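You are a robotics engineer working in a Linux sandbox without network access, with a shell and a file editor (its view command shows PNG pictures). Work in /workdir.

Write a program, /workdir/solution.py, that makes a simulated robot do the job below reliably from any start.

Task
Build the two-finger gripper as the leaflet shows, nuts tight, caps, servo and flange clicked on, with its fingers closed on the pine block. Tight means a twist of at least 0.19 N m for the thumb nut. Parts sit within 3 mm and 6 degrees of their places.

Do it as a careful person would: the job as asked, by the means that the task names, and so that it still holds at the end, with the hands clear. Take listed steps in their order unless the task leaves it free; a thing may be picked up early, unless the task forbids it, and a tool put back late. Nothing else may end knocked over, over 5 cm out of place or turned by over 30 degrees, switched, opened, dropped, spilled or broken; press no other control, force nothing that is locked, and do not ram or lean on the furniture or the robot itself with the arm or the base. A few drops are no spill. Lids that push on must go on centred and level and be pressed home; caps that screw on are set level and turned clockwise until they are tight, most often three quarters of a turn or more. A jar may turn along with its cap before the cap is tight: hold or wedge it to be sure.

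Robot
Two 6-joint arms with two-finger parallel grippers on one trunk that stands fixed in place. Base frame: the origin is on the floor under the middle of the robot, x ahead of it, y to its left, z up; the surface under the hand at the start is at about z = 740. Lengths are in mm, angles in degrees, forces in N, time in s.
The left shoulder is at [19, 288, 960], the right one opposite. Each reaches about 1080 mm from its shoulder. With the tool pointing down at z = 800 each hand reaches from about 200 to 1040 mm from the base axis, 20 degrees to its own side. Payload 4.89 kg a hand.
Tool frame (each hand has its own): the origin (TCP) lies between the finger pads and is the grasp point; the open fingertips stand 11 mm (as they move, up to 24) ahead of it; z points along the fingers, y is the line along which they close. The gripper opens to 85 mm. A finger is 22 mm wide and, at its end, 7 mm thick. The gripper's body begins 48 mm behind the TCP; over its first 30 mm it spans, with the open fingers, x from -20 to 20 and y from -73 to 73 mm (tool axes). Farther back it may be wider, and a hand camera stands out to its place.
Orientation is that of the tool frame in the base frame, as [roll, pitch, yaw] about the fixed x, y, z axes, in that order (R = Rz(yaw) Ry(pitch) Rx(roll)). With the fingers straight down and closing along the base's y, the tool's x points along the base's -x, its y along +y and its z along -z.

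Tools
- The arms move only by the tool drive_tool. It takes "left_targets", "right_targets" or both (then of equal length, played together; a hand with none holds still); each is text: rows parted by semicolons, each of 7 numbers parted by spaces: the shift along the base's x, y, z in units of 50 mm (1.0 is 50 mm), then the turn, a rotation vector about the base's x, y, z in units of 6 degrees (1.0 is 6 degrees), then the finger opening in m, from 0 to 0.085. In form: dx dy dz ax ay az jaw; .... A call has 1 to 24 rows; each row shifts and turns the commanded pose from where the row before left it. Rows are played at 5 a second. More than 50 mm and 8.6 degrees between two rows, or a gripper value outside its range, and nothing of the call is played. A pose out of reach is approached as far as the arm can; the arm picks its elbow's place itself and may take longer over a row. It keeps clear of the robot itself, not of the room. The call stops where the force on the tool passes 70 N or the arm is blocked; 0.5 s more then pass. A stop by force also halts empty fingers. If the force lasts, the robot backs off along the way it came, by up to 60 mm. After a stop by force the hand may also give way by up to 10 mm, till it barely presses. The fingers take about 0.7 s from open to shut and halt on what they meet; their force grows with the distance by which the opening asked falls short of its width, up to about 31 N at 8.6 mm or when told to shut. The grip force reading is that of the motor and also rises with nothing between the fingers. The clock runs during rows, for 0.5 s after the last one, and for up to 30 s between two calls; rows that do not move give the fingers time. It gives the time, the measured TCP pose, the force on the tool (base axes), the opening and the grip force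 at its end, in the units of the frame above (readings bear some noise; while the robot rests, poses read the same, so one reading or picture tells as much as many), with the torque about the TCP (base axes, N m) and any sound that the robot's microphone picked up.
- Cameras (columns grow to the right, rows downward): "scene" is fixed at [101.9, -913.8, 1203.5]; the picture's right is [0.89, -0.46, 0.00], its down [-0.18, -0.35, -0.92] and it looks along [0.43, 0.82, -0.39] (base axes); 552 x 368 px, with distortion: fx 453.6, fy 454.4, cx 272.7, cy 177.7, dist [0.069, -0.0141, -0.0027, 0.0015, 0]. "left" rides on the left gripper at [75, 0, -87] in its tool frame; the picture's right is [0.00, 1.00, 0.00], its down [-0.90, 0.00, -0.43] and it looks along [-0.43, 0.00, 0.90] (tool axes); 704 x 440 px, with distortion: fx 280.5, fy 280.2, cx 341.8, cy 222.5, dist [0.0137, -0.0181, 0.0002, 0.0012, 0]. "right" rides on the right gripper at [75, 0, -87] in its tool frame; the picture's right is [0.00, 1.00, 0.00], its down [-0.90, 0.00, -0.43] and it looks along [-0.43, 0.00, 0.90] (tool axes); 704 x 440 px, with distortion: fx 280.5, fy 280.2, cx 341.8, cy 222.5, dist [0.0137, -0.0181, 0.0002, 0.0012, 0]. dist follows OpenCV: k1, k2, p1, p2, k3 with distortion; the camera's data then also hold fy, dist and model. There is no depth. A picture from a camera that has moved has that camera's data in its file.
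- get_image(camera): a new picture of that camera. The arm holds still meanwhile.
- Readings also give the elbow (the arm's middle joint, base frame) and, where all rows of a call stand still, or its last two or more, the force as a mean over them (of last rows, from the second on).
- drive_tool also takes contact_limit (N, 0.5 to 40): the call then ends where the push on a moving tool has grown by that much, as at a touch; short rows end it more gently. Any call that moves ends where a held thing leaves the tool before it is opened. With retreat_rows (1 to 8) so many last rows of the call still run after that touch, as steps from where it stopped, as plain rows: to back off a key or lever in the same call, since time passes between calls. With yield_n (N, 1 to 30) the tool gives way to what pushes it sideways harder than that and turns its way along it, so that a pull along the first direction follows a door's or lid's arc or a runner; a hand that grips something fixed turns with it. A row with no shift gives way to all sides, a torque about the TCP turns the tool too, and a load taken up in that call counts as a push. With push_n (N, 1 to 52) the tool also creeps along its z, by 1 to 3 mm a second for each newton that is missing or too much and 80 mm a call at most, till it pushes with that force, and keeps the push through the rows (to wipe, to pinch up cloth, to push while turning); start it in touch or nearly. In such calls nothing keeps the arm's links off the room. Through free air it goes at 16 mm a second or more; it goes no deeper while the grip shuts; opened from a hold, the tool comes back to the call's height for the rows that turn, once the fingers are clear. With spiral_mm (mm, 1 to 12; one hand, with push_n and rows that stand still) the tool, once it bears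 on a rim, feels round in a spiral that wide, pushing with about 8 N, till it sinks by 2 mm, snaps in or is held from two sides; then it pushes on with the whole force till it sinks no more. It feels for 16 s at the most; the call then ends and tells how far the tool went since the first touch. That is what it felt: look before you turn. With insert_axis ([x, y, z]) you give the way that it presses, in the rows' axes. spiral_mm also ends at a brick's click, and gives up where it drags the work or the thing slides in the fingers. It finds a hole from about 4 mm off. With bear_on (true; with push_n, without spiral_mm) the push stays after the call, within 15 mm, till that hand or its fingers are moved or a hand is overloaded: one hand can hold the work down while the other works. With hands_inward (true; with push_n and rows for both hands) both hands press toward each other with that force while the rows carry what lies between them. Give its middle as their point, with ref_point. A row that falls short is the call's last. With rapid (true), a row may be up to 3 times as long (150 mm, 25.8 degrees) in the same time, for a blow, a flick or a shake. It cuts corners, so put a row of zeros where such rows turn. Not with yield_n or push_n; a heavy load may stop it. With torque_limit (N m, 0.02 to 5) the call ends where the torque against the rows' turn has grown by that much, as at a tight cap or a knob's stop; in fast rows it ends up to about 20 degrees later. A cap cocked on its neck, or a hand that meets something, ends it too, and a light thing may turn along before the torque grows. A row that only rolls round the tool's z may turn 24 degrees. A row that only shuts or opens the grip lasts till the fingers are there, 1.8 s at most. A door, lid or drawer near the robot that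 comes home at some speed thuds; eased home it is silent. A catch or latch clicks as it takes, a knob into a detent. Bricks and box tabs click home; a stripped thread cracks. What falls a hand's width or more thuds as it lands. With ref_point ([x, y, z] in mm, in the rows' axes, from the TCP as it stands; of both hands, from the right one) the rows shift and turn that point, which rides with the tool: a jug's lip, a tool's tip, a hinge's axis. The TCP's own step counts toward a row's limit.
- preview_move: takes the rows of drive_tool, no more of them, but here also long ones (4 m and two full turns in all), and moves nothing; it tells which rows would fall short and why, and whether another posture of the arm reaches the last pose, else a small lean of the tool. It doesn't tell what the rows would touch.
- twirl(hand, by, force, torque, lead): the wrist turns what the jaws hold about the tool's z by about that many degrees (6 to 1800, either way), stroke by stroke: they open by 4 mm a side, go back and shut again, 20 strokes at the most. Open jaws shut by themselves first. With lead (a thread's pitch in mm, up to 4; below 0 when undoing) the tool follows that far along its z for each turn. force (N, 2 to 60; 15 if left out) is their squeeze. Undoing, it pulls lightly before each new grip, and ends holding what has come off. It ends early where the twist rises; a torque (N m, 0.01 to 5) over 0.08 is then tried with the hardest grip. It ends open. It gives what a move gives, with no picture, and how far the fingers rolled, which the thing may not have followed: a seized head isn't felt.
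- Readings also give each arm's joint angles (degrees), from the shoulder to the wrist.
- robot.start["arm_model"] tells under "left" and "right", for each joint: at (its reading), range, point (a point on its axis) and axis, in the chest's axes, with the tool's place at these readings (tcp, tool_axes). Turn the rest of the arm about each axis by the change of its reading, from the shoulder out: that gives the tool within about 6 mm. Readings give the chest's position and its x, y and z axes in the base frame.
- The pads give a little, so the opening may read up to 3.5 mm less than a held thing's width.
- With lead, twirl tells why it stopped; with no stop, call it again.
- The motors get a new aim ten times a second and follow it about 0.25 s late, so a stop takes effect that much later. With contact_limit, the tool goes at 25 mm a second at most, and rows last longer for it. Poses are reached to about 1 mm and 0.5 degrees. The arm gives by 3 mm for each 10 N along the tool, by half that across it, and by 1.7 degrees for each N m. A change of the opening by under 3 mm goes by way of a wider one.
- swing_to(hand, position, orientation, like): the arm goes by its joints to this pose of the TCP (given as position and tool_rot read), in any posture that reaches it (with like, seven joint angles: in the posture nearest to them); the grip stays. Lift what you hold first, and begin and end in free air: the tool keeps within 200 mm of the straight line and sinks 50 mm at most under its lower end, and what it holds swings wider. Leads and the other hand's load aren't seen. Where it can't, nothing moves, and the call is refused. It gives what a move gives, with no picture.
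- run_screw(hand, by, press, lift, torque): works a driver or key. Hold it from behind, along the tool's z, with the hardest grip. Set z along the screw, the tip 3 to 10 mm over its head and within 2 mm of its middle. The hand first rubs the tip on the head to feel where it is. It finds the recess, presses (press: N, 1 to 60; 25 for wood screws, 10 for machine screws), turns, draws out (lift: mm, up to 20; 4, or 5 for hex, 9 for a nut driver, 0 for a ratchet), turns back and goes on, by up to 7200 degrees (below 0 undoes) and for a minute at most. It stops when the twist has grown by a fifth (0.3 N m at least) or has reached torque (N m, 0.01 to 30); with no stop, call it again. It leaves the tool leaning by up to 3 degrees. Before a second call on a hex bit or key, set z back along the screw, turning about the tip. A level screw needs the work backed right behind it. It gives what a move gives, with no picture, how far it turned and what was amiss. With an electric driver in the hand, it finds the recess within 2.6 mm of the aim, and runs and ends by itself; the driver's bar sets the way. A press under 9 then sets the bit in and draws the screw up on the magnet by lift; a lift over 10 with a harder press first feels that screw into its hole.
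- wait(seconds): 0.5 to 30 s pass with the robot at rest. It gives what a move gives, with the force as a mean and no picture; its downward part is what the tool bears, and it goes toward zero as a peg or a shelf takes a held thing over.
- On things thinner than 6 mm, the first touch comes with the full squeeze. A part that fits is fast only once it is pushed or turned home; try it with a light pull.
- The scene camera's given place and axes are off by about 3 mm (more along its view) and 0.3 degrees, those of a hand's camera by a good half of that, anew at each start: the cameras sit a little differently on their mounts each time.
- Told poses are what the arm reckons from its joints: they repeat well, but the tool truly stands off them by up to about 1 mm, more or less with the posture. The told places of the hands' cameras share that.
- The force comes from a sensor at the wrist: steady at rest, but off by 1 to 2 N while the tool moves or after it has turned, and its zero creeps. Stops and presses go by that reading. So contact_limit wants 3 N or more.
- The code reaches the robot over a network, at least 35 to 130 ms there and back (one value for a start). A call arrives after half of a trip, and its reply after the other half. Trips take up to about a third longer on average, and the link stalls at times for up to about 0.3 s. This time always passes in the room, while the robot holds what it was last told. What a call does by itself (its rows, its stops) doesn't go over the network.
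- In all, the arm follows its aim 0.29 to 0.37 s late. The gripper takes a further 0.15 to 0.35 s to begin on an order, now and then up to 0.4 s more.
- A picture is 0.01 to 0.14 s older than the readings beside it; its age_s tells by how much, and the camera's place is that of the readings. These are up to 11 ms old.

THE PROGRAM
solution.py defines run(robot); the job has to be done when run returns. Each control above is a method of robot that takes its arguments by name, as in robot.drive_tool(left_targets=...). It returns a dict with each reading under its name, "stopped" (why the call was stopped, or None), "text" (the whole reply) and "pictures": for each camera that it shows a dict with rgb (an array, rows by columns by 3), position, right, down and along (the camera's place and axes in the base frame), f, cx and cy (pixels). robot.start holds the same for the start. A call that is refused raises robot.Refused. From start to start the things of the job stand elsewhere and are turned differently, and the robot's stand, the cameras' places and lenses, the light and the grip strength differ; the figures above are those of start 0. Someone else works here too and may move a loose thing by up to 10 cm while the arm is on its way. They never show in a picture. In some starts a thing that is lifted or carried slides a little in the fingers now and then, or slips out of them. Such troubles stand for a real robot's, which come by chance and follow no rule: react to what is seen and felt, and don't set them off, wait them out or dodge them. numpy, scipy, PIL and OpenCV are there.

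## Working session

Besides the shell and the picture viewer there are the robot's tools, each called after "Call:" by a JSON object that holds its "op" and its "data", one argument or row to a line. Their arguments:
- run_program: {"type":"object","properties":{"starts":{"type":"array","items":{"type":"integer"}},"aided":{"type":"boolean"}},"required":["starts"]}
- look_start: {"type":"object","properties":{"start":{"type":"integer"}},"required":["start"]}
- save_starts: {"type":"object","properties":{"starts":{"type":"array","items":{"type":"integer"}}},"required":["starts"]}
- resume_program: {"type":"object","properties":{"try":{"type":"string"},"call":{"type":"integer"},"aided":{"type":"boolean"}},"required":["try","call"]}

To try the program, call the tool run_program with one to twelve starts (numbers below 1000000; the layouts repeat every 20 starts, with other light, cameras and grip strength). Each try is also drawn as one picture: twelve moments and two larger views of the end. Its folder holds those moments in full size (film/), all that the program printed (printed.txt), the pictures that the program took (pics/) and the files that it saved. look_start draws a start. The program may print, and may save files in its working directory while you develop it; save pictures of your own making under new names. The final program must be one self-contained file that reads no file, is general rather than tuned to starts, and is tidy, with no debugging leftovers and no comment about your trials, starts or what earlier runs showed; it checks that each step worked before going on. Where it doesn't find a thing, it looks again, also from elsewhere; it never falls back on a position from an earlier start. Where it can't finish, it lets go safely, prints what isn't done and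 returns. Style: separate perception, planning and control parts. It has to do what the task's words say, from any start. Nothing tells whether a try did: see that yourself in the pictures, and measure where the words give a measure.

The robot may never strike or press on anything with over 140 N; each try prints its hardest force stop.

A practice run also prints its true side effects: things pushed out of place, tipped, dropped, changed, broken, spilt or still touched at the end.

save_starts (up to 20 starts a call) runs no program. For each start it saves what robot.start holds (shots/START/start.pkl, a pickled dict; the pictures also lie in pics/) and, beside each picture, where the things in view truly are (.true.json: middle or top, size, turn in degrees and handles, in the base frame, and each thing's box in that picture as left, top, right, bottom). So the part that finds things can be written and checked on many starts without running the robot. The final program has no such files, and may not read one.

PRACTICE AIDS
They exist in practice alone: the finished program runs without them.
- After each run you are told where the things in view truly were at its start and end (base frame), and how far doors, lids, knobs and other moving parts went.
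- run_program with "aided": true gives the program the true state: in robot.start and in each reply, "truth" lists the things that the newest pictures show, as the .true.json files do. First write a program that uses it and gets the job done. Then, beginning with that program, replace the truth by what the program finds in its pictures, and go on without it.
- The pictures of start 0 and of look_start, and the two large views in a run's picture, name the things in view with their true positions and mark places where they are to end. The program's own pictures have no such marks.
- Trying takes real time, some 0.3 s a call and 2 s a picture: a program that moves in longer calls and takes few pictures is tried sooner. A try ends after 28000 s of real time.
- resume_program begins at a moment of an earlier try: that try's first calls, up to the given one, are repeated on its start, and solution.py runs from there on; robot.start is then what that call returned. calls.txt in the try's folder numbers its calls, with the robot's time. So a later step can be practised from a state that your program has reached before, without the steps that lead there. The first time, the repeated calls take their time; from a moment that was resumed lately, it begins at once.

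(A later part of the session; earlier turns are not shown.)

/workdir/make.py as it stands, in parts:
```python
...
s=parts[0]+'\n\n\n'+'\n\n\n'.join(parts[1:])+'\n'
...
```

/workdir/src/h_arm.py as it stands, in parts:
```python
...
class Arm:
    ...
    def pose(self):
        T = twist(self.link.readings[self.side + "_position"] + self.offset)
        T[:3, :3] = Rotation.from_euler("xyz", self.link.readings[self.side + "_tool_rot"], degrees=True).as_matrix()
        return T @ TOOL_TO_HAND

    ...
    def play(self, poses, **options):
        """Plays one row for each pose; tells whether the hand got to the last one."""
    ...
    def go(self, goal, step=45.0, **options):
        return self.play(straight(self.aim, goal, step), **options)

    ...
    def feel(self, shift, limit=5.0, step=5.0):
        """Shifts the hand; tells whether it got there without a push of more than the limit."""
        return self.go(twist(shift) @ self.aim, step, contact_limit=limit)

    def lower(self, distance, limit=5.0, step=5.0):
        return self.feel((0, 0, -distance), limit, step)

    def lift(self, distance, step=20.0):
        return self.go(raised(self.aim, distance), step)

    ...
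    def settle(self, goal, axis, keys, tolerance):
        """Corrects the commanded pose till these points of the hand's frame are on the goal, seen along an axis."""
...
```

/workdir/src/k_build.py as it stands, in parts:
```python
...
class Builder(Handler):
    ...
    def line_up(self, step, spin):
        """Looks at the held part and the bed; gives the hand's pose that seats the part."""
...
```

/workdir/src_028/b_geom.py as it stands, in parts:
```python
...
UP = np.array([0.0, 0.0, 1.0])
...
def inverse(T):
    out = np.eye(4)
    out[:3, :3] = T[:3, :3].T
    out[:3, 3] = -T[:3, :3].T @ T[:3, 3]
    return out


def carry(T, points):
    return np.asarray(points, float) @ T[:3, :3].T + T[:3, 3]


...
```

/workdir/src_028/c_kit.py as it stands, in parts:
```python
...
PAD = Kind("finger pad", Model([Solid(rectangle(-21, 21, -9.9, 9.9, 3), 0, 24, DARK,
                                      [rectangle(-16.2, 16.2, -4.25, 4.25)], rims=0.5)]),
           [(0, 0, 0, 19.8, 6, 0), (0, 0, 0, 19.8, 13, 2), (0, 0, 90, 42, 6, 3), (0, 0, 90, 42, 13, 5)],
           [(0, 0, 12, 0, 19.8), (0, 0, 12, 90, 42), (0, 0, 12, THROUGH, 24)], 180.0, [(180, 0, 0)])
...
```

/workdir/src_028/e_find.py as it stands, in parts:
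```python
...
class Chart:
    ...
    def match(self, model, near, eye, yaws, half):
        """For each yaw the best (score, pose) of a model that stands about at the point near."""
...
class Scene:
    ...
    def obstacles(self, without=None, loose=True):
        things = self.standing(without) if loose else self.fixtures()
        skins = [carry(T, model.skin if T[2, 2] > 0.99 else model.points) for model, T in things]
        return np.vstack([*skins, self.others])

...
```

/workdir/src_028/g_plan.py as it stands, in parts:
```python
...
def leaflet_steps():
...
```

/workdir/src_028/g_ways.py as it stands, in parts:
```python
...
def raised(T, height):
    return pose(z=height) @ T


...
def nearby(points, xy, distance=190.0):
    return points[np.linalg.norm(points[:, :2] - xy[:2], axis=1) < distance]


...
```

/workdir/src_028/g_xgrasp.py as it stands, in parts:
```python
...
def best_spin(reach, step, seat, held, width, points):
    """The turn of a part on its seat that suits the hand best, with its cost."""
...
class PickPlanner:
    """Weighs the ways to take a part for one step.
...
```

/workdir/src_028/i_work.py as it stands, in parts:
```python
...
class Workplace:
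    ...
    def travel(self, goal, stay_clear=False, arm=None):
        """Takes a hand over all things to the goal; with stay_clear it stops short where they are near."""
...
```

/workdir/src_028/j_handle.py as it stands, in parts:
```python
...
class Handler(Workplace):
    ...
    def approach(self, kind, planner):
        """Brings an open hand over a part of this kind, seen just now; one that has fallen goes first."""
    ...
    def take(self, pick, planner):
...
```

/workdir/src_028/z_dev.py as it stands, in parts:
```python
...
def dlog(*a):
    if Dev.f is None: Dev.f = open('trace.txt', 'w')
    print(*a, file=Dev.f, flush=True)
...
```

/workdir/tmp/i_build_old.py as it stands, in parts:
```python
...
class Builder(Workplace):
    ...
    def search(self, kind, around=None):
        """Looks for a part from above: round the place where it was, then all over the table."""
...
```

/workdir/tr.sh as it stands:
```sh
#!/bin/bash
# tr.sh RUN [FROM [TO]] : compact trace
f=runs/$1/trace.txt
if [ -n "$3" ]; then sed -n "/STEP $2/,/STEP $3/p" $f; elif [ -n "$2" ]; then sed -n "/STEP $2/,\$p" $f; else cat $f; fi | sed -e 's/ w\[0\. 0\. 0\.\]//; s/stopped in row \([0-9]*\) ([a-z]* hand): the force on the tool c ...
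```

```bash
cd /workdir; cp solution.py tmp/solution_030.py; rm -rf src_030; cp -r src src_030; for s in 76 77 78 79 80 81 82 83 84 85 86 87; do echo "== $s"; grep -E "TROUBLE" runs/030_start$s/trace.txt | cut -c1-120; grep -E "^ finger" runs/030_start$s/trace.txt | tail -2 | tr '\n' ' '; echo; done; cat runs/030_start76/printed.txt; ls runs/030_start76
```

```text
== 76
TROUBLE 443 the finger pad has slipped
TROUBLE 473 the finger pad has slipped
TROUBLE 529 the pine block has shifted in the jaws
TROUBLE 534 the pine block was put down
 finger red [30.69  0.29  1.  ]  finger blue [29.01  0.75  1.  ] 
== 77
TROUBLE 126 the plain link was put down
TROUBLE 463 the finger pad has slipped
 finger red [30.28  0.04  1.  ]  finger blue [31.36  0.8   1.  ] 
== 78
TROUBLE 304 the red finger was put down
 finger red [30.73  0.07  1.  ]  finger blue [31.5   0.72  1.  ] 
== 79
 finger red [31.38  0.02  1.  ]  finger blue [31.91  0.73  1.  ] 
== 80
TROUBLE 240 the flange was put down
 finger red [31.43 -0.11  1.  ]  finger blue [32.15  0.88  1.  ] 
== 81
TROUBLE 125 the plain link has slipped
TROUBLE 160 the plain link was put down
 finger red [30.24  0.28  1.  ]  finger blue [31.47  0.21  1.  ] 
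== 82
TROUBLE 85 the blue gear link was put down
 finger red [30.9   0.06  1.  ]  finger blue [30.91  0.8   1.  ] 
== 83
TROUBLE 127 the plain link was put down
TROUBLE 270 the flange was put down
 finger red [31.67  0.11  1.  ]  finger blue [30.69  0.59  1.  ] 
== 84
 finger red [31.55  0.2   1.  ]  finger blue [30.81  0.62  1.  ] 
== 85
TROUBLE 426 the red pad doesn't go home
TROUBLE 431 the finger pad was put down
 finger red [30.73  0.02  1.  ]  finger blue [30.55  0.71  1.  ] 
== 86
TROUBLE 198 the thumb nut has slipped
 finger red [30.59  0.09  1.  ]  finger blue [30.77  0.75  1.  ] 
== 87
 finger red [30.46  0.01  1.  ]  finger blue [31.57  0.73  1.  ] 
calls 615 step end real 1679
calls.txt
film
film.png
pics
printed.txt
solution.py
states.pkl
trace.txt
views.pkl
```

```bash
cd /workdir && W=210 ./tr.sh 030_start85 404 432
```

```text
(no output)
```

```bash
cd /workdir && cat src/c_kit.py | sed -n 1,183p
```

```text
# ======================================================================================
# The kit. The bed's frame lies on the table between the gear pins, with x toward the
# pocket and y toward the blue finger. A part's frame lies in its underside.
# ======================================================================================

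PLATE, LINK_TOP, FINGER_TOP, SHOULDER, COVER_TOP, NEST_TOP = 16.3, 26.3, 36.3, 27.2, 35.2, 26.7
GEAR_PIN, LINK_PIN, PINION_PIN, FLANGE_PINS = (0.0, 24.0), (37.05, 12.0), (-37.1, 12.0), (-116.1, 12.0)
STUDS, POCKET = (-82.1, 58.05), 164.3
LINK_LENGTH, BLADE = 55.0, (98.6, 13.9)
OPEN_ANGLE, SHUT_ANGLE = 42.0, 30.0
BLUE_TOOTH, RED_TOOTH, GEAR_PITCH, PINION_PITCH = 60.0, 63.75, 22.5, 36.0


def pin(x, y, radius, z0, z1, paint=METAL, weight=0.6, bevel=1.0):
    return Solid(circle(x, y, radius, 20), z0, z1, paint, bevel=bevel, weight=weight, foot=0.3)


def bed_model():
    half = np.vstack([arc(82, 46, 14, 0, 90, 4), [[-5, 58], [-125.8, 27], [-128.5, 24.5], [-130, 20]]])
    solids = [Solid(rectangle(-150, 230, -87.9, 87.9), 0, 10, WARM, foot=0, weight=0.7),
              Solid(np.vstack([half, mirrored(half)]), 10, PLATE, METAL, foot=0),
              Solid(rectangle(106.1, 222.2, -70, 70, 6), 10, NEST_TOP, METAL, foot=0, rims=0,
                    holes=[rectangle(116, 212.6, -29, 29)]),
              pin(*PINION_PIN, 4, PLATE, LINK_TOP, weight=1)]
    for side in (1, -1):
        for (x, y), top in ((GEAR_PIN, LINK_TOP), (LINK_PIN, LINK_TOP), (FLANGE_PINS, 30.6)):
            solids.append(pin(x, side * y, 4, PLATE, top, weight=1))
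    for x in STUDS:
        solids += [pin(x, 0, 6, PLATE, SHOULDER, weight=1, bevel=0), pin(x, 0, 3.9, SHOULDER, 43.55, weight=1)]
    return Model(solids, 2.0)


def gear_model(first_tooth, paint):
    neck = math.degrees(math.asin(8 / 20.4))
    outline = np.vstack([arc(LINK_LENGTH, 0, 8, -90, 90, 11), arc(0, 0, 20.4, neck, first_tooth - 10, 5),
                         teeth(first_tooth, GEAR_PITCH, 12, [(20.3, 2.5), (23.5, 2.43), (26.5, 1.07)]),
                         arc(0, 0, 20.4, first_tooth + 11 * GEAR_PITCH + 10, 360 - neck, 4)])
    return Model([Solid(outline, 0, 10, paint, holes=[circle(0, 0, 4.6)]), pin(LINK_LENGTH, 0, 4, 10, 28.5)])


def link_model():
    outline = round_hull([(0, 0, 8), (LINK_LENGTH, 0, 8)])
    return Model([Solid(outline, 0, 10, METAL, holes=[circle(0, 0, 4.6)]), pin(LINK_LENGTH, 0, 4, 10, 28.5)])


def pinion_model():
    outline = teeth(0, PINION_PITCH, 10, [(11.3, 2.08), (14.5, 2.39), (17.4, 1.05)])
    return Model([Solid(outline, 0, 10, WARM, sockets=[circle(0, 0, 4.6)]), pin(0, 0, 4.9, 10, 25.3, WARM)])


def finger_model(paint, flip):
    outline = flip(round_hull([(0, 0, 9.45), (111.5, 13.8, 5.95), (37, 12, 9.45)]))
    blade = flip(rectangle(BLADE[0] - 15.35, BLADE[0] + 15.35, BLADE[1] - 3.5, BLADE[1] + 3.5))
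    return Model([Solid(outline, 0, 10, paint, holes=[flip(circle(0, 0, 4.6)), flip(circle(37, 12, 4.6))]),
                  Solid(blade, 10, 32, paint, foot=0.2)])


def cover_model():
    holes = [circle(-82.1, 0, 4.6), circle(58, 0, 4.8), circle(*PINION_PIN, 5.7)]
    return Model([Solid(rectangle(-94, 70, -27, 27, 12), 0, 8, DARK, holes=holes, rims=0.6),
                  pin(-15, 12, 3, 8, 14.8)], 1.6)


def nut_model():
    bore = [circle(0, 0, 4.4)]
    return Model([Solid(circle(0, 0, 7.5), 0, 5, WARM, sockets=bore),
                  Solid(circle(0, 0, 12.85, 48), 5, 18, WARM, bore, foot=0.3, rims=0.7)])


def cap_model():
    return Model([Solid(circle(0, 0, 8, 40), 0, 15.5, WARM, sockets=[circle(0, 0, 4.2)], bevel=1.9, rims=0.6)])


def servo_model():
    outline = rectangle(-11.4, 30.4, -11.45, 11.45, 1.5, 3)
    return Model([Solid(outline, 0, 14, DARK, weight=0.7), Solid(outline, 14, 30, WARM, foot=0, weight=0.5),
                  Solid(outline, 30, 39.7, DARK, foot=0), pin(0, 0, 6.7, 39.7, 41.5, PALE, 1.5, 0)])


def flange_model():
    upright = twist((-10.2, 0, 26), (0, -90, 0))
    return Model([Solid(circle(0, 0, 12), 7.7, 11.4, MIRROR, frame=upright, weight=0.3),
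                  Solid(circle(0, 0, 26, 48), 0, 7.7, MIRROR, frame=upright, foot=1),
                  Solid(rectangle(-10.2, 9.8, -22, 22), 0, 26, METAL, [circle(0, y, 4.3) for y in (12, -12)],
                        foot=0.2, rims=1),
                  Solid(rectangle(-17.4, -10.7, -11, 11), 48, 49.5, METAL, weight=0)])


THROUGH = "through"


class Kind:
    """A kind of part. period is the turn after which it looks the same, 0 if it is round.

    grasps, for mounting it, are (x, y, yaw, width, height of the fingertips, cost). pinches, for
    shifting it or standing it up, are (x, y, z, yaw, width). A yaw of None stands for any, and
    THROUGH for jaws on its top and underside. flips are the tumbles that leave it the same.
    """

    def __init__(self, name, model, grasps, pinches, period=360.0, flips=()):
        self.name, self.model, self.grasps, self.pinches = name, model, grasps, pinches
        self.period, self.flips = period, [(0, 0, 0), *flips]


def along(xs, width, tips):
    return [(x, 0, 0, width, tips, abs(x - xs[0]) / 5) for x in xs]


def gear_kind(name, first_tooth, paint):
    return Kind(name, gear_model(first_tooth, paint), along((35, 39, 45), 16, 1.5),
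                [(39, 0, 5, 0, 16), (50, 0, 5, 0, 16), (LINK_LENGTH, 0, 19, None, 8)]
                + [(x, y, 5, THROUGH, 10) for x, y in ((36, 0), (-14, 0), (0, 14), (0, -14))])


def finger_kind(name, paint, side):
    boss, blade = (37.47, side * 8.96), (BLADE[0], side * BLADE[1])
    return Kind(name, finger_model(paint, np.array if side > 0 else mirrored),
                [(*boss, side * 8.85, 25.2, 1.5, 0), (*blade, 0, 7, 13, 12)],
                [(*boss, 5, side * 8.85, 25.2), (*blade, 21, 0, 7), (*blade, 16, THROUGH, 32)]
                + [(x, side * y, 5, THROUGH, 10) for x, y in ((60, 11), (37, 9), (12, 3))])


RED_GEAR, BLUE_GEAR = gear_kind("red gear link", RED_TOOTH, RED), gear_kind("blue gear link", BLUE_TOOTH, BLUE)
RED_FINGER, BLUE_FINGER = finger_kind("red finger", RED, 1), finger_kind("blue finger", BLUE, -1)
LINK = Kind("plain link", link_model(), along((52, 55, 40, 28, 15), 16, 1.5),
            [(x, 0, 5, 0, 16) for x in (28, 8, 48)]
            + [(LINK_LENGTH, 0, 19, None, 8), (27.5, 0, 5, 90, 71), (28, 0, 5, THROUGH, 10), (6, 0, 5, THROUGH, 10)])
PINION = Kind("drive pinion", pinion_model(), [(0, 0, None, 9.8, 12, 0)],
              [(0, 0, 18, None, 9.8), (0, 0, 5, None, 34.2)], PINION_PITCH)
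COVER = Kind("gear cover", cover_model(), along((-12, -25, 1, -40, 16), 54, 1.5),
             [(x, 0, 4, 0, 54) for x in (-12, -40, 16, -68, 44)] + [(x, -15, 4, THROUGH, 8) for x in (-55, 20)])
NUT = Kind("thumb nut", nut_model(), [(0, 0, None, 25.7, 4, 0), (0, 0, None, 25.7, 11.5, 6)],
           [(0, 0, 11.5, None, 25.7), (0, 0, 9, THROUGH, 18)], 0)
FLANGE = Kind("flange", flange_model(), [(2.5, 0, 180, 44, tips, cost) for tips, cost in ((6, 0), (13, 2), (19, 6))],
              [(2.5, 0, 15, 0, 44), (-5.9, 0, 19, 90, 31.4), (-14, 0, 26, 0, 52), (2, 0, 13, THROUGH, 26)])
SERVO = Kind("servo", servo_model(), [(9.5, 0, 0, 22.9, 14, 0), (9.5, 0, 90, 41.8, 14, 3), (9.5, 0, 0, 22.9, 28, 5)],
             [(9.5, 0, 21, 0, 22.9), (9.5, 0, 21, 90, 41.8), (19, 0, 19.85, THROUGH, 39.7)])
CAP = Kind("pivot cap", cap_model(), [(0, 0, None, 16, 3, 0)],
           [(0, 0, 7.5, None, 16), (0, 0, 7.75, THROUGH, 15.5)], 0)
PAD = Kind("finger pad", Model([Solid(rectangle(-21, 21, -9.9, 9.9, 3), 0, 24, DARK,
                                      [rectangle(-16.2, 16.2, -4.25, 4.25)], rims=0.5)]),
           [(0, 0, 0, 19.8, 6, 0), (0, 0, 0, 19.8, 13, 2), (0, 0, 90, 42, 6, 3), (0, 0, 90, 42, 13, 5)],
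           [(0, 0, 12, 0, 19.8), (0, 0, 12, 90, 42), (0, 0, 12, THROUGH, 24)], 180.0, [(180, 0, 0)])
BLOCK = Kind("pine block", Model([Solid(rectangle(-46.5, 46.5, -27.5, 27.5), 0, 93, WARM)], 2.5),
             along((0, 18, -18), 55, 62), [(0, 0, 58, 0, 55), (0, 0, 76, 0, 55)], 180.0,
             [(0, turn, 0) for turn in (90, 180, 270)])
KINDS = (RED_GEAR, BLUE_GEAR, LINK, PINION, COVER, NUT, FLANGE, SERVO, RED_FINGER, BLUE_FINGER, CAP, PAD, BLOCK)

BED = bed_model()
LEAFLET = Model([Solid(np.array([[0, 0], [282, 0], [141, 276.0]]), -214, 214, METAL, foot=1,
                       frame=twist(turn=(90, 0, 0)))], 4.0)


# The hand's frame lies in the TCP with z up the fingers and the camera toward -x.
TOOL_TO_HAND = np.diag([-1.0, 1.0, -1.0, 1.0])
WIDE_OPEN = 85.0
HAND_BODY = [(-20, 20, -36, 36, 48, 78), (-20, 20, -73, 73, 52, 92), (-45, 58, -45, 45, 78, 200),
             (-100, -30, -24, 24, 72, 120), (-65, 65, -65, 65, 170, 300)]
FINGER_SIZES = [(11, 0, 7.5, 0, 38), (8, 0, 14, 5, 38), (19.5, -1, 17, 38, 70), (14, 0, 32, 42, 70)]
FINGER_BACKS = [(9, 0, 18, 9, 42), (10, 0, 22.5, 18, 42), (11.5, 0, 27, 27, 42), (13, 0, 31, 35, 42)]


def tip_reach(opening):
    """How far the fingertips stand ahead of the TCP."""
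    return math.sqrt(57.15 ** 2 - (opening / 2 - 5.5) ** 2) - 32.4


def pinch_point(opening):
    return pose(z=4 - tip_reach(opening))


def paired(narrow, wide, sizes):
    """Boxes on both fingers, from (half width, inner, outer, low, high) reckoned from a pad's tip."""
    tip, boxes = -tip_reach(narrow), []
    for half_x, inner, outer, low, high in sizes:
        y0, y1 = narrow / 2 + inner, wide / 2 + outer
        boxes += [(-half_x, half_x, y0, y1, tip + low, tip + high), (-half_x, half_x, -y1, -y0, tip + low, tip + high)]
    return boxes


def hand_boxes(narrow, wide):
    """Boxes (x0, x1, y0, y1, z0, z1) that hold the hand at all openings between the two."""
    return np.array(HAND_BODY + paired(narrow, wide, FINGER_SIZES + FINGER_BACKS), float)
```

```bash
cd /workdir && cat tr.sh; awk '/STEP red pad/{on=1} /was put down/{on=0} on' runs/030_start85/trace.txt | cut -c1-230
```

```text
#!/bin/bash
# tr.sh RUN [FROM [TO]] : compact trace
f=runs/$1/trace.txt
if [ -n "$3" ]; then sed -n "/STEP $2/,/STEP $3/p" $f; elif [ -n "$2" ]; then sed -n "/STEP $2/,\$p" $f; else cat $f; fi | sed -e 's/ w\[0\. 0\. 0\.\]//; s/stopped in row \([0-9]*\) ([a-z]* hand): the force on the tool changed by as much as was asked; */r\1 /; s/stops so far: [0-9]*, the hardest at [0-9]* N *|*//; s/ M \[[^]]*\]//; s/contact_limit/cl/; s/  */ /g' | cut -c1-${W:-200}
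STEP red pad call 393 real 1194 cpu 45
 pick right [ 392.27 -539.04  751.12] yaw 37 tilt 0 cost 5.0 gap 6 pinch [0. 0. 6.] 0 
   395 t982.1 r  n16 d[-201.36 -501.04  -33.14] w[-0.3   0.37 21.3 ] j85.0  -> [ 391.4 -539.1  824.8] y36.8 F [1.0, 0.1, 0.1] M [-0.01, 0.14, -0.01] o 84.8 0.1  
   396 LOOK 85 ['look_from', 'approach', 'do', 'build']
 pick right [ 392.68 -539.08  751.12] yaw 37 tilt 0 cost 0.9 gap 6 pinch [0. 0. 6.] 0 
   398 t984.8 r  n4 d[  0.41  -0.04 -25.  ] w[ 0.    0.   -0.15] j31.8  -> [ 392.1 -538.9  800.3] y36.8 F [1.1, -0.3, 0.7] M [0.03, 0.14, 0.02] o 31.6 0.0  
 settled [ 0.58 -0.18 -0.57] [-0.08  0.44 -0.08]
   399 t986.9 r  n7 d[  0.     0.   -30.57] w[0. 0. 0.] j31.8 {'contact_limit': 5.0} -> [ 392.6 -539.3  769.3] y36.8 F [-0.5, -0.2, 0.0] M [0.02, -0.08, 0.0] o 31.6 0.1  
   400 t988.7 r  n3 d[0. 0. 0.] w[0. 0. 0.] j7.8  -> [ 392.6 -539.3  769.3] y36.8 F [-0.9, -0.2, -0.3] M [0.02, -0.12, -0.01] o 19.9 30.5  
   401 LOOK 86 ['take', 'do', 'build', 'stepwise']
 held [ 0.56  0.07  0.08  0.   -0.42 -0.09] 0.76
   402 t990.1 r  n2 d[ 0.  0. 14.] w[0. 0. 0.] j7.8 {'contact_limit': 14} -> [ 392.4 -539.2  782.9] y36.8 F [0.4, 0.6, -0.9] M [-0.08, 0.04, -0.02] o 19.9 31.0  
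   403 t996.1 r  n24 d[126.26 310.85  36.28] w[-0.12  0.25 40.46] j7.8  -> [ 517.9 -227.4  819.2] y77.3 F [1.3, -0.5, -0.5] M [0.08, 0.16, -0.02] o 19.9 30.8  
   404 t998.6 r  n9 d[-19.55 127.97  34.51] w[-0.07  0.06 13.09] j7.8  -> [498.  -99.7 854.2] y90.1 F [1.7, 0.0, 0.2] M [0.0, 0.21, -0.03] o 19.9 30.8  
   405 t1000.2 r  n4 d[  0.   0. -19.] w[0. 0. 0.] j7.8 {'contact_limit': 12} -> [498.  -99.7 834.8] y90.1 F [0.0, -0.7, 0.6] M [0.1, 0.0, 0.01] o 19.9 30.6  
   406 t1002.8 r  n9 d[-0.25 42.    0.06] w[0. 0. 0.] j7.8 {'contact_limit': 8} -> [498.3 -57.3 834.3] y90.1 F [0.0, 0.4, -1.1] M [-0.05, 0.01, -0.02] o 19.9 30.6  
   407 LOOK 87 ['line_up', 'h', 'mount', 'do']
 held [ 0.22 -0.08 -0.16 -0.02  0.03  0.07] 0.71
 followed [ 0.22 -0.08 -0.16 -0.02  0.03  0.07] 0.71
 bed [-0.02  0.1   0.08  0.01 -0.04 -0.03] 0.91
 mounted red finger [ 40.59 -61.22  26.3 ] 0.25 was [ 41.01 -60.76  26.3 ] 0.18 0.76
 goal [498.32 -99.8  805.75] 90.32 tilt 0.12
   408 t1004.0 r  n1 d[ -0.24 -41.71  -4.83] w[ 0.04 -0.02 -0.03] j7.8  -> [498.  -99.3 830.1] y90.1 F [0.1, 0.7, -0.9] M [-0.11, 0.02, 0.0] o 19.9 30.7  
   409 t1005.0 r  n1 d[ 0.26 -0.4   0.  ] w[0.1  0.06 0.18] j7.8  -> [498.  -99.2 829.9] y90.6 F [-0.2, 0.3, -0.7] M [-0.04, -0.02, -0.01] o 19.9 31.1  
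   410 t1006.0 r  n1 d[ 0.19 -0.36  0.  ] w[ 0.13  0.05 -0.17] j7.8  -> [498.5 -99.5 829.9] y90.6 F [-0.3, 0.6, -0.8] M [-0.09, -0.03, -0.01] o 19.9 31.1  
 settled [-0.18 -0.3   0.85] [ 0.22  0.08 -0.28]
   411 t1007.8 r  n15 d[  0.     0.   -28.15] w[0. 0. 0.] j7.8 {'contact_limit': 7} -> [498.7 -99.6 825.4] y90.6 F [-0.4, -0.1, 0.3] M [0.04, -0.01, 0.0] o 19.9 30.5 STOP stopped in row 6 (right hand): the force on the tool change
   412 t1009.7 r  n18 d[  0.     0.   -25.65] w[0. 0. 0.] j7.8 {'contact_limit': 15} -> [498.7 -99.7 825.2] y90.6 F [0.3, 0.2, 1.1] M [0.06, 0.09, 0.0] o 19.9 30.9 STOP stopped in row 6 (right hand): the force on the tool changed 
   413 t1011.0 r  n3 d[-0.18 -0.3  10.53] w[ 0.22  0.08 -0.28] j7.8 {'contact_limit': 12} -> [ 498.3 -100.4  835.2] y90.1 F [-0.4, 0.2, -0.9] M [-0.01, -0.06, -0.01] o 19.9 30.9  
   414 t1013.6 r  n9 d[-0.23 42.    0.09] w[0. 0. 0.] j7.8 {'contact_limit': 8} -> [498.  -58.  835.1] y90.1 F [0.6, -0.8, 0.8] M [0.1, 0.09, 0.01] o 19.9 31.2  
   415 LOOK 88 ['line_up', 'h', 'mount', 'do']
 held [-0.15  0.03 -0.   -0.01 -0.3   0.  ] 0.70
 followed [-0.15  0.03 -0.   -0.01 -0.3   0.  ] 0.70
 bed [ 0.14  0.15  0.14  0.01 -0.04 -0.04] 0.91
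 mounted red finger [ 40.86 -60.9   26.3 ] 0.21 was [ 40.59 -61.22  26.3 ] 0.25 0.70
 goal [498.75 -99.77 805.81] 90.26 tilt 0.18
   416 t1015.1 r  n1 d[  0.66 -41.97  -5.03] w[-0.3   0.   -0.06] j7.8  -> [498.9 -99.8 830.7] y90.1 F [0.4, -0.1, 0.6] M [-0.01, 0.06, 0.0] o 19.9 30.8  
 settled [-0.15  0.03  0.11] [-0.38 -0.22  0.16]
   417 t1016.9 r  n15 d[  0.     0.   -28.89] w[0. 0. 0.] j7.8 {'contact_limit': 7} -> [498.9 -99.9 825.5] y90.1 F [-0.5, -0.6, 0.5] M [0.14, -0.05, 0.01] o 19.9 30.5 STOP stopped in row 6 (right hand): the force on the tool chang
   418 t1018.9 r  n18 d[  0.    0.  -25.7] w[0. 0. 0.] j7.8 {'contact_limit': 15} -> [499.  -99.7 825.1] y90.2 F [0.0, 0.4, 1.0] M [0.02, 0.08, 0.01] o 19.9 30.9 STOP stopped in row 7 (right hand): the force on the tool changed by
   419 t1020.2 r  n3 d[-0.15  0.03 10.66] w[-0.38 -0.22  0.16] j7.8 {'contact_limit': 12} -> [ 498.9 -100.1  835.8] y90.3 F [0.0, 0.4, -0.2] M [-0.04, 0.02, -0.03] o 19.9 30.1  
   420 t1022.8 r  n9 d[-0.19 42.   -0.13] w[0. 0. 0.] j7.8 {'contact_limit': 8} -> [498.6 -57.6 835.3] y90.2 F [0.1, 0.0, 0.4] M [0.0, -0.01, 0.01] o 19.9 30.8  
   421 LOOK 89 ['line_up', 'h', 'mount', 'do']
 held [ 0.22 -0.05 -0.15 -0.01 -0.17  0.06] 0.71
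 followed [ 0.22 -0.05 -0.15 -0.01 -0.17  0.06] 0.71
 bed [-0.03  0.37  0.08  0.02 -0.04 -0.04] 0.91
 mounted red finger [ 40.94 -61.04  26.3 ] 0.53 was [ 40.86 -60.9   26.3 ] 0.21 0.79
 goal [498.93 -99.71 805.89] 90.52 tilt 0.35
   422 t1024.3 r  n1 d[  0.38 -41.95  -4.78] w[-0.17  0.02  0.25] j7.8  -> [498.3 -99.1 831. ] y90.3 F [0.4, 0.3, -0.2] M [-0.07, 0.08, 0.01] o 19.9 31.5  
   423 t1025.3 r  n1 d[ 0.51 -0.49  0.  ] w[0.2  0.   0.17] j7.8  -> [499.4 -99.5 830.8] y90.3 F [0.2, 0.3, 0.5] M [-0.06, 0.01, 0.01] o 19.9 30.9  
 settled [-0.47 -0.21  0.09] [0.35 0.   0.22]
   424 t1027.2 r  n15 d[  0.     0.   -28.91] w[0. 0. 0.] j7.8 {'contact_limit': 7} -> [499.3 -99.4 825.6] y90.3 F [-0.5, 0.3, 0.3] M [0.03, -0.01, 0.0] o 19.9 31.1 STOP stopped in row 6 (right hand): the force on the tool changed
   425 t1029.1 r  n18 d[  0.     0.   -25.71] w[0. 0. 0.] j7.8 {'contact_limit': 15} -> [499.3 -99.4 824.7] y90.4 F [-0.6, 0.1, -0.6] M [-0.03, -0.09, 0.0] o 19.9 30.3 STOP stopped in row 7 (right hand): the force on the tool chan
   426 t1030.8 r  n5 d[-0.47 -0.21 23.18] w[0.35 0.   0.22] j7.8 {'contact_limit': 20} -> [ 498.8 -100.1  848.3] y90.4 F [0.4, -0.4, -0.2] M [0.06, 0.06, -0.02] o 19.9 30.3  
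TROUBLE 426 the red pad doesn't go home
   428 t1035.6 r  n11 d[-108.95    8.98  -64.36] w[-0.02  0.04 -0.56] j7.8  -> [389.5 -91.  783.5] y90.4 F [0.4, -0.1, -0.1] M [0.03, 0.05, 0.0] o 19.9 30.9  
   429 t1037.7 r  n6 d[  0.   0. -16.] w[0. 0. 0.] j7.8 {'contact_limit': 4} -> [389.7 -91.2 769.4] y90.4 F [-0.1, 0.2, 0.5] M [0.0, -0.03, 0.01] o 19.9 30.9 STOP stopped in row 6 (right hand): the force on the tool changed by as 
   430 t1038.9 r  n1 d[0. 0. 0.] w[0. 0. 0.] j25.9  -> [389.7 -91.2 769.4] y90.4 F [0.0, 0.1, 0.1] M [-0.02, -0.01, 0.01] o 25.9 0.1  
   431 t1040.0 r  n2 d[ 0.02  0.19 30.  ] w[0. 0. 0.] j25.9  -> [389.6 -91.  799.5] y90.4 F [0.4, -0.1, -0.5] M [0.01, 0.06, -0.02] o 25.9 0.0  
```

```bash
cd /workdir && awk '/was put down/{on=1} /STEP blue pad/{on=0} on' runs/030_start85/trace.txt | grep -vE "^ bed|swing" | cut -c1-200 | tail -32; grep -c "doesn't go home" runs/02[4-9]*/trace.txt runs/030*/trace.txt | grep -v ":0"
```

```text
   443 t1079.7 r  n15 d[101.72   0.13   0.  ] w[ 0.  0. 90.] j85.0  -> [596.3   5.4 848.9] y135.5 F [0.6, -0.1, 0.3] M [-0.01, 0.08, -0.02] o 85.2 0.1  
   444 LOOK 95 ['look_from', 'look_at_links', 'straighten_links', 'do']
 pick right [390.23 -91.4  751.12] yaw 91 tilt 0 cost 2.8 gap 6 pinch [0. 0. 6.] 0 
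   446 t1084.3 r  n10 d[-205.78  -95.74  -24.38] w[  0.     0.   -44.28] j85.0  -> [390.1 -90.4 824.5] y91.0 F [-0.2, -0.1, -0.1] M [0.01, -0.01, -0.01] o 85.2 0.0  
   447 LOOK 96 ['look_from', 'approach', 'do', 'build']
 pick right [389.81 -90.78 751.12] yaw 90 tilt 0 cost 0.9 gap 6 pinch [0. 0. 6.] 0 
   449 t1086.8 r  n4 d[ -0.42   0.62 -25.  ] w[ 0.    0.   -0.42] j31.8  -> [389.5 -90.1 799.2] y90.5 F [0.1, -0.2, 0.3] M [0.01, 0.02, 0.0] o 31.6 0.0  
   450 t1087.8 r  n1 d[ 0.25 -0.54  0.  ] w[-0.32 -0.16 -0.1 ] j31.8  -> [390.2 -90.4 799.1] y90.5 F [-0.2, 0.1, -0.1] M [-0.02, -0.03, 0.01] o 31.6 0.1  
 settled [-0.39 -0.38  0.63] [-0.2   0.3  -0.13]
   451 t1089.8 r  n6 d[  0.     0.   -29.37] w[0. 0. 0.] j31.8 {'contact_limit': 5.0} -> [390.5 -90.1 770.3] y90.5 F [0.2, 0.2, -0.1] M [-0.02, 0.02, -0.02] o 31.6 0.1  
   452 t1091.5 r  n3 d[0. 0. 0.] w[0. 0. 0.] j7.8  -> [390.4 -90.2 770.3] y90.5 F [-0.4, 0.0, 0.1] M [0.0, -0.06, -0.01] o 19.9 30.5  
   453 LOOK 97 ['take', 'do', 'build', 'stepwise']
 held [ 0.48  0.04  0.03  0.01 -0.01 -0.04] 0.68
   454 t1093.0 r  n2 d[ 0.  0. 14.] w[0. 0. 0.] j7.8 {'contact_limit': 14} -> [389.8 -90.2 784.1] y90.5 F [0.1, 0.0, -0.4] M [0.0, 0.02, -0.02] o 19.9 31.1  
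   455 t1095.9 r  n11 d[109.04  -9.62  71.84] w[-0.02  0.29 -0.25] j7.8  -> [ 499.1 -100.   856.1] y90.5 F [-0.2, 0.0, -0.2] M [-0.01, -0.02, -0.01] o 19.9 30.7  
   456 t1097.5 r  n4 d[  0.   0. -19.] w[0. 0. 0.] j7.8 {'contact_limit': 12} -> [ 498.8 -100.1  836.8] y90.5 F [0.5, 0.1, -0.2] M [-0.02, 0.08, 0.01] o 19.9 31.5  
   457 t1100.0 r  n9 d[-0.18 42.    0.13] w[0. 0. 0.] j7.8 {'contact_limit': 8} -> [498.5 -57.5 836.4] y90.5 F [-0.1, -0.1, -0.7] M [0.03, -0.03, -0.01] o 19.9 31.0  
   458 LOOK 98 ['line_up', 'h', 'mount', 'do']
 held [-0.2   0.03 -0.01 -0.01 -0.23 -0.01] 0.70
 followed [-0.2   0.03 -0.01 -0.01 -0.23 -0.01] 0.70
 mounted red finger [ 41.49 -60.13  26.3 ] 0.37 was [ 41.64 -60.21  26.3 ] 0.13 0.76
 goal [499.64 -99.19 806.61] 90.46 tilt 0.06
   459 t1101.3 r  n1 d[  0.59 -41.17  -5.09] w[-0.22 -0.04  0.21] j7.8  -> [498.8 -98.7 831.5] y90.5 F [-0.3, -0.1, -0.5] M [0.01, -0.04, 0.0] o 19.9 31.0  
   460 t1102.3 r  n1 d[ 0.67 -0.39  0.  ] w[ 0.05 -0.04 -0.03] j7.8  -> [499.7 -98.9 831.1] y90.5 F [-0.2, 0.6, -0.2] M [-0.09, -0.04, 0.0] o 19.9 30.8  
 settled [-0.06 -0.29  0.51] [ 0.17 -0.04 -0.04]
   461 t1104.2 r  n15 d[  0.     0.   -28.49] w[0. 0. 0.] j7.8 {'contact_limit': 7} -> [499.7 -98.8 825.8] y90.5 F [-0.3, -0.3, -0.3] M [0.05, -0.05, 0.0] o 19.9 30.8 STOP stopped in row 7 (right hand
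   462 t1108.6 r  n17 d[  0.     0.   -25.19] w[0. 0. 0.] j7.8 {'contact_limit': 15} -> [500.  -99.3 806.3] y90.5 F [0.4, 0.4, 1.1] M [0.03, 0.09, 0.02] o 19.9 31.6 STOP stopped in row 17 (right hand)
   463 t1110.0 r  n1 d[0. 0. 0.] w[0. 0. 0.] j25.9  -> [500.  -99.3 806.3] y90.5 F [0.4, -0.3, 0.0] M [0.03, 0.06, 0.01] o 25.9 0.1  
   464 t1111.2 r  n2 d[-0.   0.1 30. ] w[0. 0. 0.] j25.9  -> [499.9 -99.4 835.9] y90.5 F [0.4, 0.1, 0.2] M [-0.03, 0.07, -0.01] o 25.9 0.0  
   465 t1113.0 r  n5 d[-0.06 -0.4  25.28] w[ 0.17 -0.04 -0.04] j85.0  -> [499.7 -99.3 861.3] y90.5 F [0.2, -0.5, -0.8] M [0.07, 0.02, -0.02] o 85.2 0.2  
   466 LOOK 99 ['look_from', 'confirm', 'mount', 'do']
 mounted red pad [140.63 -45.05  36.3 ] -179.26 was [140.   -45.59  36.3 ] -179.63 0.83
runs/028_start62/trace.txt:2
runs/030_start85/trace.txt:1
```

```bash
cd /workdir && cat > t36.py <<'EOF'
import re,glob,sys,numpy as np,collections
R=collections.defaultdict(list)
for f in sorted(sum([glob.glob(f'runs/{n}_*/trace.txt') for n in sys.argv[1:]],[])):
    step='';goal=None;cur=None
    for l in open(f):
        m=re.match(r'STEP (.*) call',l)
        if m: step=re.sub('red |blue |rear |front ','',m[1])
        m=re.match(r' goal \[(.*?)\]',l)
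        if m: goal=np.array(m[1].split(),float); cur=[]; R[step].append((f.split('/')[1].replace('_start',':'),cur)); continue
        if goal is not None:
            m=re.search(r"d\[\s*-?0\.\s+-?0\.\s+-[\d.]+\s*\].*'contact_limit': (7|15|23)\} -> \[(.*?)\]",l)
            if m: cur.append((int(m[1]),round(float(m[2].split()[2])-goal[2],1)))
            if 'LOOK' in l or 'twirl' in l: goal=None
for k,v in R.items():
    first=np.array([c[0][1] for _,c in v if c]); last=np.array([c[-1][1] for _,c in v if c])
    print(f'{k:13s}',len(v),'first>4.5:',(first>4.5).sum(),'last>4.5:',(last>4.5).sum(), 'first pct',np.percentile(first,[10,50,90]).round(1))
    print('     ',[(n,c) for n,c in v if c and c[-1][1]>4.5 and k!='thumb nut'][:12])
EOF
python t36.py 024 025 026 028 030
```

```text
thumb nut     49 first>4.5: 49 last>4.5: 49 first pct [6.6 6.9 7.1]
      []
flange        25 first>4.5: 8 last>4.5: 0 first pct [ 0.2  0.5 11.5]
      []
servo         25 first>4.5: 0 last>4.5: 0 first pct [-1.2 -0.5  3.7]
      []
finger        50 first>4.5: 1 last>4.5: 0 first pct [-0.8 -0.2  0.1]
      []
cap           106 first>4.5: 20 last>4.5: 6 first pct [-0.2  0.1  6.4]
      [('028:62', [(7, np.float64(17.6)), (15, np.float64(17.7)), (23, np.float64(17.6))]), ('028:62', [(7, np.float64(18.6)), (15, np.float64(18.5)), (23, np.float64(18.5))]), ('028:62', [(7, np.float64(18.6)), (15, np.float64(18.5)), (23, np.float64(18.3))]), ('028:62', [(7, np.float64(17.9)), (15, np.float64(16.8)), (23, np.float64(16.7))]), ('028:62', [(7, np.float64(18.5)), (15, np.float64(18.3)), (23, np.float64(18.6))]), ('028:62', [(7, np.float64(18.2)), (15, np.float64(18.3)), (23, np.float64(18.3))])]
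pad           58 first>4.5: 27 last>4.5: 8 first pct [-0.7 -0.  19.7]
      [('028:64', [(7, np.float64(19.9)), (15, np.float64(18.8))]), ('028:64', [(7, np.float64(19.8)), (15, np.float64(18.8))]), ('028:68', [(7, np.float64(19.9)), (15, np.float64(19.4))]), ('030:76', [(7, np.float64(19.4)), (15, np.float64(19.2))]), ('030:85', [(7, np.float64(19.6)), (15, np.float64(19.5))]), ('030:85', [(7, np.float64(19.7)), (15, np.float64(19.3))]), ('030:85', [(7, np.float64(19.7)), (15, np.float64(18.8))]), ('030:87', [(7, np.float64(19.9)), (15, np.float64(19.6))])]
pine block    25 first>4.5: 2 last>4.5: 0 first pct [-0.7 -0.4  0.1]
      []
gear link     48 first>4.5: 2 last>4.5: 0 first pct [-0.6 -0.3  0. ]
      []
plain link    48 first>4.5: 0 last>4.5: 0 first pct [-0.5 -0.   1. ]
      []
drive pinion  24 first>4.5: 0 last>4.5: 0 first pct [-0.6 -0.3 -0. ]
      []
gear cover    24 first>4.5: 0 last>4.5: 0 first pct [-1.1 -0.7 -0.4]
      []
```

```bash
cd /workdir && cat > t37.py <<'EOF'
import re,glob,sys,numpy as np,collections
np.set_printoptions(precision=1,suppress=True,sign='+',linewidth=200)
rows=[]
for f in sorted(sum([glob.glob(f'runs/{n}_*/trace.txt') for n in sys.argv[1:]],[])):
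    step='';cur=None
    for l in open(f):
        m=re.match(r'STEP (.*) call',l)
        if m: step=m[1]
        if 'pad' not in step: continue
        m=re.match(r' pick (\w+) .* pinch \[(.*?)\] (\S+)',l)
        if m: pick=(m[1][0],m[3])
        m=re.match(r' goal \[(.*?)\] (\S+)',l)
        if m: cur=dict(run=f.split('/')[1].replace('_start',':'),step=step,goal=np.array(m[1].split(),float),yaw=float(m[2]),low=[],pick=pick,d=None); rows.append(cur); continue
        if cur is None: continue
        m=re.search(r"d\[\s*-?0\.\s+-?0\.\s+-[\d.]+\s*\].*'contact_limit': (7|15|23)\} -> \[(.*?)\] y(\S+) F \[(.*?)\]",l)
        if m: cur['low'].append(np.array(m[2].split(),float)-cur['goal'])
        m=re.match(r' mounted (\w+ pad) \[(.*?)\] (\S+) was \[(.*?)\] (\S+) (\S+)',l)
        if m and cur['d'] is None: cur['d']=(np.array(m[2].split(),float)-np.array(m[4].split(),float))[:2]; cur=None
tobed=lambda v: np.array([-v[1],v[0]])
for r in sorted(rows,key=lambda r:(r['step'],r['pick'],round(r['yaw']/90),len(r['low']),r['low'][-1][2]>5)):
    print(r['run'],r['step'],*r['pick'],f"{r['yaw']:5.0f}",'stall' if r['low'][0][2]>5 else 'free ','FAIL' if r['low'][-1][2]>5 else 'ok  ','first',tobed(r['low'][0]),'last',tobed(r['low'][-1]),'seen',r['d'])
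EOF
python t37.py 024 025 026 028 030
```

```text
024:50 blue pad l 0   -89 free  ok   first [+0.5 +0. ] last [+0.5 +0. ] seen [-0.2 +0.2]
028:61 blue pad l 0   -89 free  ok   first [+0.2 +0.3] last [+0.2 +0.3] seen [-0.2 +0.2]
028:64 blue pad l 0   -90 free  ok   first [-0.1 +0.2] last [-0.1 +0.2] seen [-0.2 +0.2]
028:67 blue pad l 0   -90 free  ok   first [+0.2 +0.2] last [+0.2 +0.2] seen [-0.1 +0.2]
030:77 blue pad l 0   -91 free  ok   first [+0.5 +0.2] last [+0.5 +0.2] seen [-0.2 +0.2]
030:78 blue pad l 0   -89 free  ok   first [+0.4 -0.2] last [+0.4 -0.2] seen [-0.4 +0.1]
030:84 blue pad l 0   -88 free  ok   first [+0.4 +0.2] last [+0.4 +0.2] seen [+0.  +0.2]
028:74 blue pad l 0   -90 stall ok   first [+0.4 +0.7] last [+0.2 -0. ] seen [-0.8 +0.2]
030:85 blue pad l 0   -89 stall ok   first [+0.4 -0.4] last [+0.2 -0.4] seen [-0.4 +0. ]
030:81 blue pad l 90     0 free  ok   first [+0.3 +0.8] last [+0.3 +0.8] seen [-0.5 -0.6]
030:83 blue pad l 90     1 stall ok   first [+0.2 +0.7] last [+0.5 +0.5] seen [+0.2 -0.8]
028:66 blue pad r 0    91 free  ok   first [-0.3 +0. ] last [-0.3 +0. ] seen [+0.2 +0.2]
030:76 blue pad r 0    90 free  ok   first [-0.5 +0.6] last [-0.5 +0.6] seen [+0.4 +0.5]
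030:80 blue pad r 0    91 free  ok   first [-0.1 +0.3] last [-0.1 +0.3] seen [+0.9 +0.3]
028:62 blue pad r 0    91 stall ok   first [-0.5 -0.1] last [+0.1 -0.3] seen [+0.8 -0.3]
028:65 blue pad r 0    89 stall ok   first [-0.5 -0.4] last [+0.  -0.2] seen [+0.5 +0.2]
028:68 blue pad r 0    91 stall ok   first [-0.6 -0.1] last [-0.2 -0. ] seen [+0.3 +0.2]
028:69 blue pad r 0    91 stall ok   first [+0.  +0.5] last [-0.2 +0.7] seen [+0.1 +0.8]
028:72 blue pad r 0    90 stall ok   first [-0.7 +0.1] last [-0.2 +0.7] seen [+0.6 +0.5]
030:82 blue pad r 0    90 stall ok   first [-0.6 +0.5] last [-0.1 +0.4] seen [+0.4 +0.7]
030:86 blue pad r 0    90 stall ok   first [+0.1 +0.2] last [-0.2 +0.2] seen [+0.1 +0.4]
030:87 blue pad r 0    91 stall ok   first [-0.4 -0.5] last [-0.8 +0.3] seen [+0.2 +0.2]
030:79 blue pad r 180    91 free  ok   first [-0.1 -0. ] last [-0.1 -0. ] seen [+0.3 +0.4]
028:63 blue pad r 90    -1 free  ok   first [+0.4 +0.5] last [+0.4 +0.5] seen [+0.2 +0.1]
028:75 blue pad r 90     1 stall ok   first [+0.1 +0.3] last [+0.4 +0.4] seen [+0.3 -0.1]
028:65 red pad l 0   -90 free  ok   first [+0.6 +0.2] last [+0.6 +0.2] seen [-0.5 +0.2]
028:68 red pad l 0   -90 free  ok   first [-0.3 +0.2] last [-0.3 +0.2] seen [-1.  +0.3]
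028:69 red pad l 0   -90 free  ok   first [+0.9 -0.1] last [+0.9 -0.1] seen [+0.  -0.1]
028:75 red pad l 0   -91 free  ok   first [-0.  -0.1] last [-0.  -0.1] seen [-0.3 +0. ]
030:79 red pad l 0   -90 free  ok   first [+0.2 -0.5] last [+0.2 -0.5] seen [-1.  -0.3]
030:80 red pad l 0   -90 free  ok   first [-0.2 -0.4] last [-0.2 -0.4] seen [-0.9 -0.3]
030:83 red pad l 0   -90 free  ok   first [+0.1 +0.1] last [+0.1 +0.1] seen [-0.5 +0.3]
030:86 red pad l 0   -90 free  ok   first [+0.5 +0.4] last [+0.5 +0.4] seen [-0.5 -0.2]
028:63 red pad l 0   -90 stall ok   first [+0.4 +0.8] last [-0.2 +0.2] seen [-0.7 +0.3]
030:76 red pad l 0   -90 stall ok   first [+0.4 +0. ] last [+0.6 +0.1] seen [-0.7 +0.3]
030:87 red pad l 0   -89 stall ok   first [+0.7 +0. ] last [+0.2 +0. ] seen [-0.7 +0.1]
028:68 red pad l 0   -90 stall FAIL first [+0.3 +0.1] last [+0.7 +0. ] seen None
030:76 red pad l 0   -90 stall FAIL first [+0.6 +0.5] last [+0.5 +0.4] seen None
030:87 red pad l 0   -90 stall FAIL first [-0.3 +1.1] last [+0. +1.] seen None
024:50 red pad r 0    90 free  ok   first [-0.3 -0.3] last [-0.3 -0.3] seen [+0.5 -0.2]
028:61 red pad r 0    90 free  ok   first [-0.1 +0. ] last [-0.1 +0. ] seen [+0.  -0.2]
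028:62 red pad r 0    90 free  ok   first [-0.3 +1. ] last [-0.3 +1. ] seen [-0.3 +0.3]
028:64 red pad r 0    91 free  ok   first [+0.  -0.6] last [+0.  -0.6] seen [+0.7 -0.6]
028:67 red pad r 0    90 free  ok   first [-0.3 +0.1] last [-0.3 +0.1] seen [+0.  +0.1]
028:74 red pad r 0    90 free  ok   first [-0.5 -0.2] last [-0.5 -0.2] seen [+0.1 -0.5]
030:77 red pad r 0    90 free  ok   first [-0.1 +0.5] last [-0.1 +0.5] seen [+0.4 +0.2]
030:78 red pad r 0    90 free  ok   first [-0.7 -0.5] last [-0.7 -0.5] seen [-0.4 -0.2]
030:81 red pad r 0    89 free  ok   first [-0.1 +0. ] last [-0.1 +0. ] seen [+0.1 -0.2]
030:84 red pad r 0    91 free  ok   first [+0.1 +0.2] last [+0.1 +0.2] seen [+0.5 -0. ]
028:66 red pad r 0    91 stall ok   first [-0.7 +0.1] last [-0.3 -0.1] seen [+0.3 +0.3]
028:72 red pad r 0    91 stall ok   first [-0.5 +0. ] last [-0.3 +0.3] seen [+1.  -0.4]
030:82 red pad r 0    91 stall ok   first [-0.  +0.1] last [-0.1 +0. ] seen [+0.4 +0. ]
030:85 red pad r 0    90 stall ok   first [-0.4 +0.1] last [+0.1 +0.4] seen [+0.6 +0.5]
028:64 red pad r 0    90 stall FAIL first [+0.  +0.4] last [-0.1 +0.4] seen None
028:64 red pad r 0    90 stall FAIL first [-0.1 +0.1] last [-0.3 +0.3] seen None
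030:85 red pad r 0    90 stall FAIL first [-0.2 +0.4] last [-0.1 +0.4] seen None
030:85 red pad r 0    90 stall FAIL first [+0.1 +0.1] last [-0.1 +0.2] seen None
030:85 red pad r 0    91 stall FAIL first [-0.3 +0.4] last [-0.3 +0.4] seen None
```

```bash
cd /workdir; grep -l spiral runs/*/solution.py | head; grep -n "spiral" exp*.py | head -5; cat make.py
```

```text
"""make.py [final] | [stop=NAME] [from=RUN:STEP] [exp=FILE]"""
import sys,glob,pickle,base64,zlib
A=dict(a.split('=',1) if '=' in a else (a,1) for a in sys.argv[1:])
parts=[open(f).read().strip('\n') for f in sorted(glob.glob('/workdir/src/[a-y]_*.py'))]
s=parts[0]+'\n\n\n'+'\n\n\n'.join(parts[1:])+'\n'
if 'final' not in A:
    state,call='',0
    if 'from' in A:
        run,step=A['from'].split(':'); f=open(f'/workdir/runs/{run}/states.pkl','rb')
        while True:
            n,call,d=pickle.load(f)
            if n==step: break
        state=base64.b64encode(zlib.compress(pickle.dumps(d))).decode(); print('resume',run,'call',call)
    s+=f'\n\nSTATE={state!r}\nCALL0={call}\nSTOP_AT={A.get("stop")!r}\n'+open('/workdir/src/z_dev.py').read()
    if 'exp' in A: s+=open(A['exp']).read()
open('/workdir/solution.py','w').write(s); compile(s,'s','exec'); print(len(s.split('\n')),'lines')
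```

```bash
cd /workdir && cat > exp6.py <<'EOF'

def EXPERIMENT(robot):
    b = Builder(robot)
    step = next(s for s in leaflet_steps() if s.kind is PAD and s.name not in b.scene.mounted)
    planner = PickPlanner(b.scene, b.reaches, step)
    b.take(b.approach(step.kind, planner), planner)
    arm, scene, load = b.arm, b.scene, b.arm.load
    seat = scene.bed @ step.seat(scene.mounted)
    spin = best_spin(arm.reach, step, seat, load.held, load.width, nearby(scene.obstacles(), seat[:2, 3], 260))[1]
    goal = seat @ pose(yaw=spin) @ inverse(load.held)
    b.travel(raised(goal, step.lead_in + 27))
    def start(goal, dx, dy):
        arm.go(raised(goal, step.lead_in + 8), 5, contact_limit=12)
        arm.feel(step.peek * goal[:3, 0], 8)
        goal = b.line_up(step, spin)
        above = raised(goal @ pose(dx, dy), step.lead_in + 3)
        arm.go(above); arm.settle(above, UP, carry(load.held, step.kind.model.bores), 0.3)
        return goal
    for dx, dy in [(x, 0) for x in (-0.4, 0, -0.8, 0.4, -1.2, 0.8, -1.6, -2)] + [(-0.4, y) for y in (0.5, -0.5, 1, -1, 1.5, -1.5)]:
        goal = start(goal, dx, dy)
        free = arm.lower(10, 6, 2)
        dlog('PROBE', dx, dy, 'free' if free else 'stall', (inverse(goal) @ arm.pose)[:3, 3])
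    for dx, dy in ((1.2, 0), (0, 1.5), (-2, -1.2), (2, 1.5)):
        goal = start(goal, dx, dy)
        free = arm.lower(10, 6, 2)
        dlog('PROBE', dx, dy, 'free' if free else 'stall', (inverse(goal) @ arm.pose)[:3, 3])
        arm.play([arm.aim] * 3, push_n=10, spiral_mm=3)
        dlog('SPIRAL', (inverse(goal) @ arm.pose)[:3, 3])
        arm.lift(raised(goal, step.lead_in + 8)[2, 3] - arm.pose[2, 3], 5)
EOF
python make.py 'from=030_start85:red pad' exp=exp6.py
```

```text
resume 030_start85 call 393
2668 lines
```

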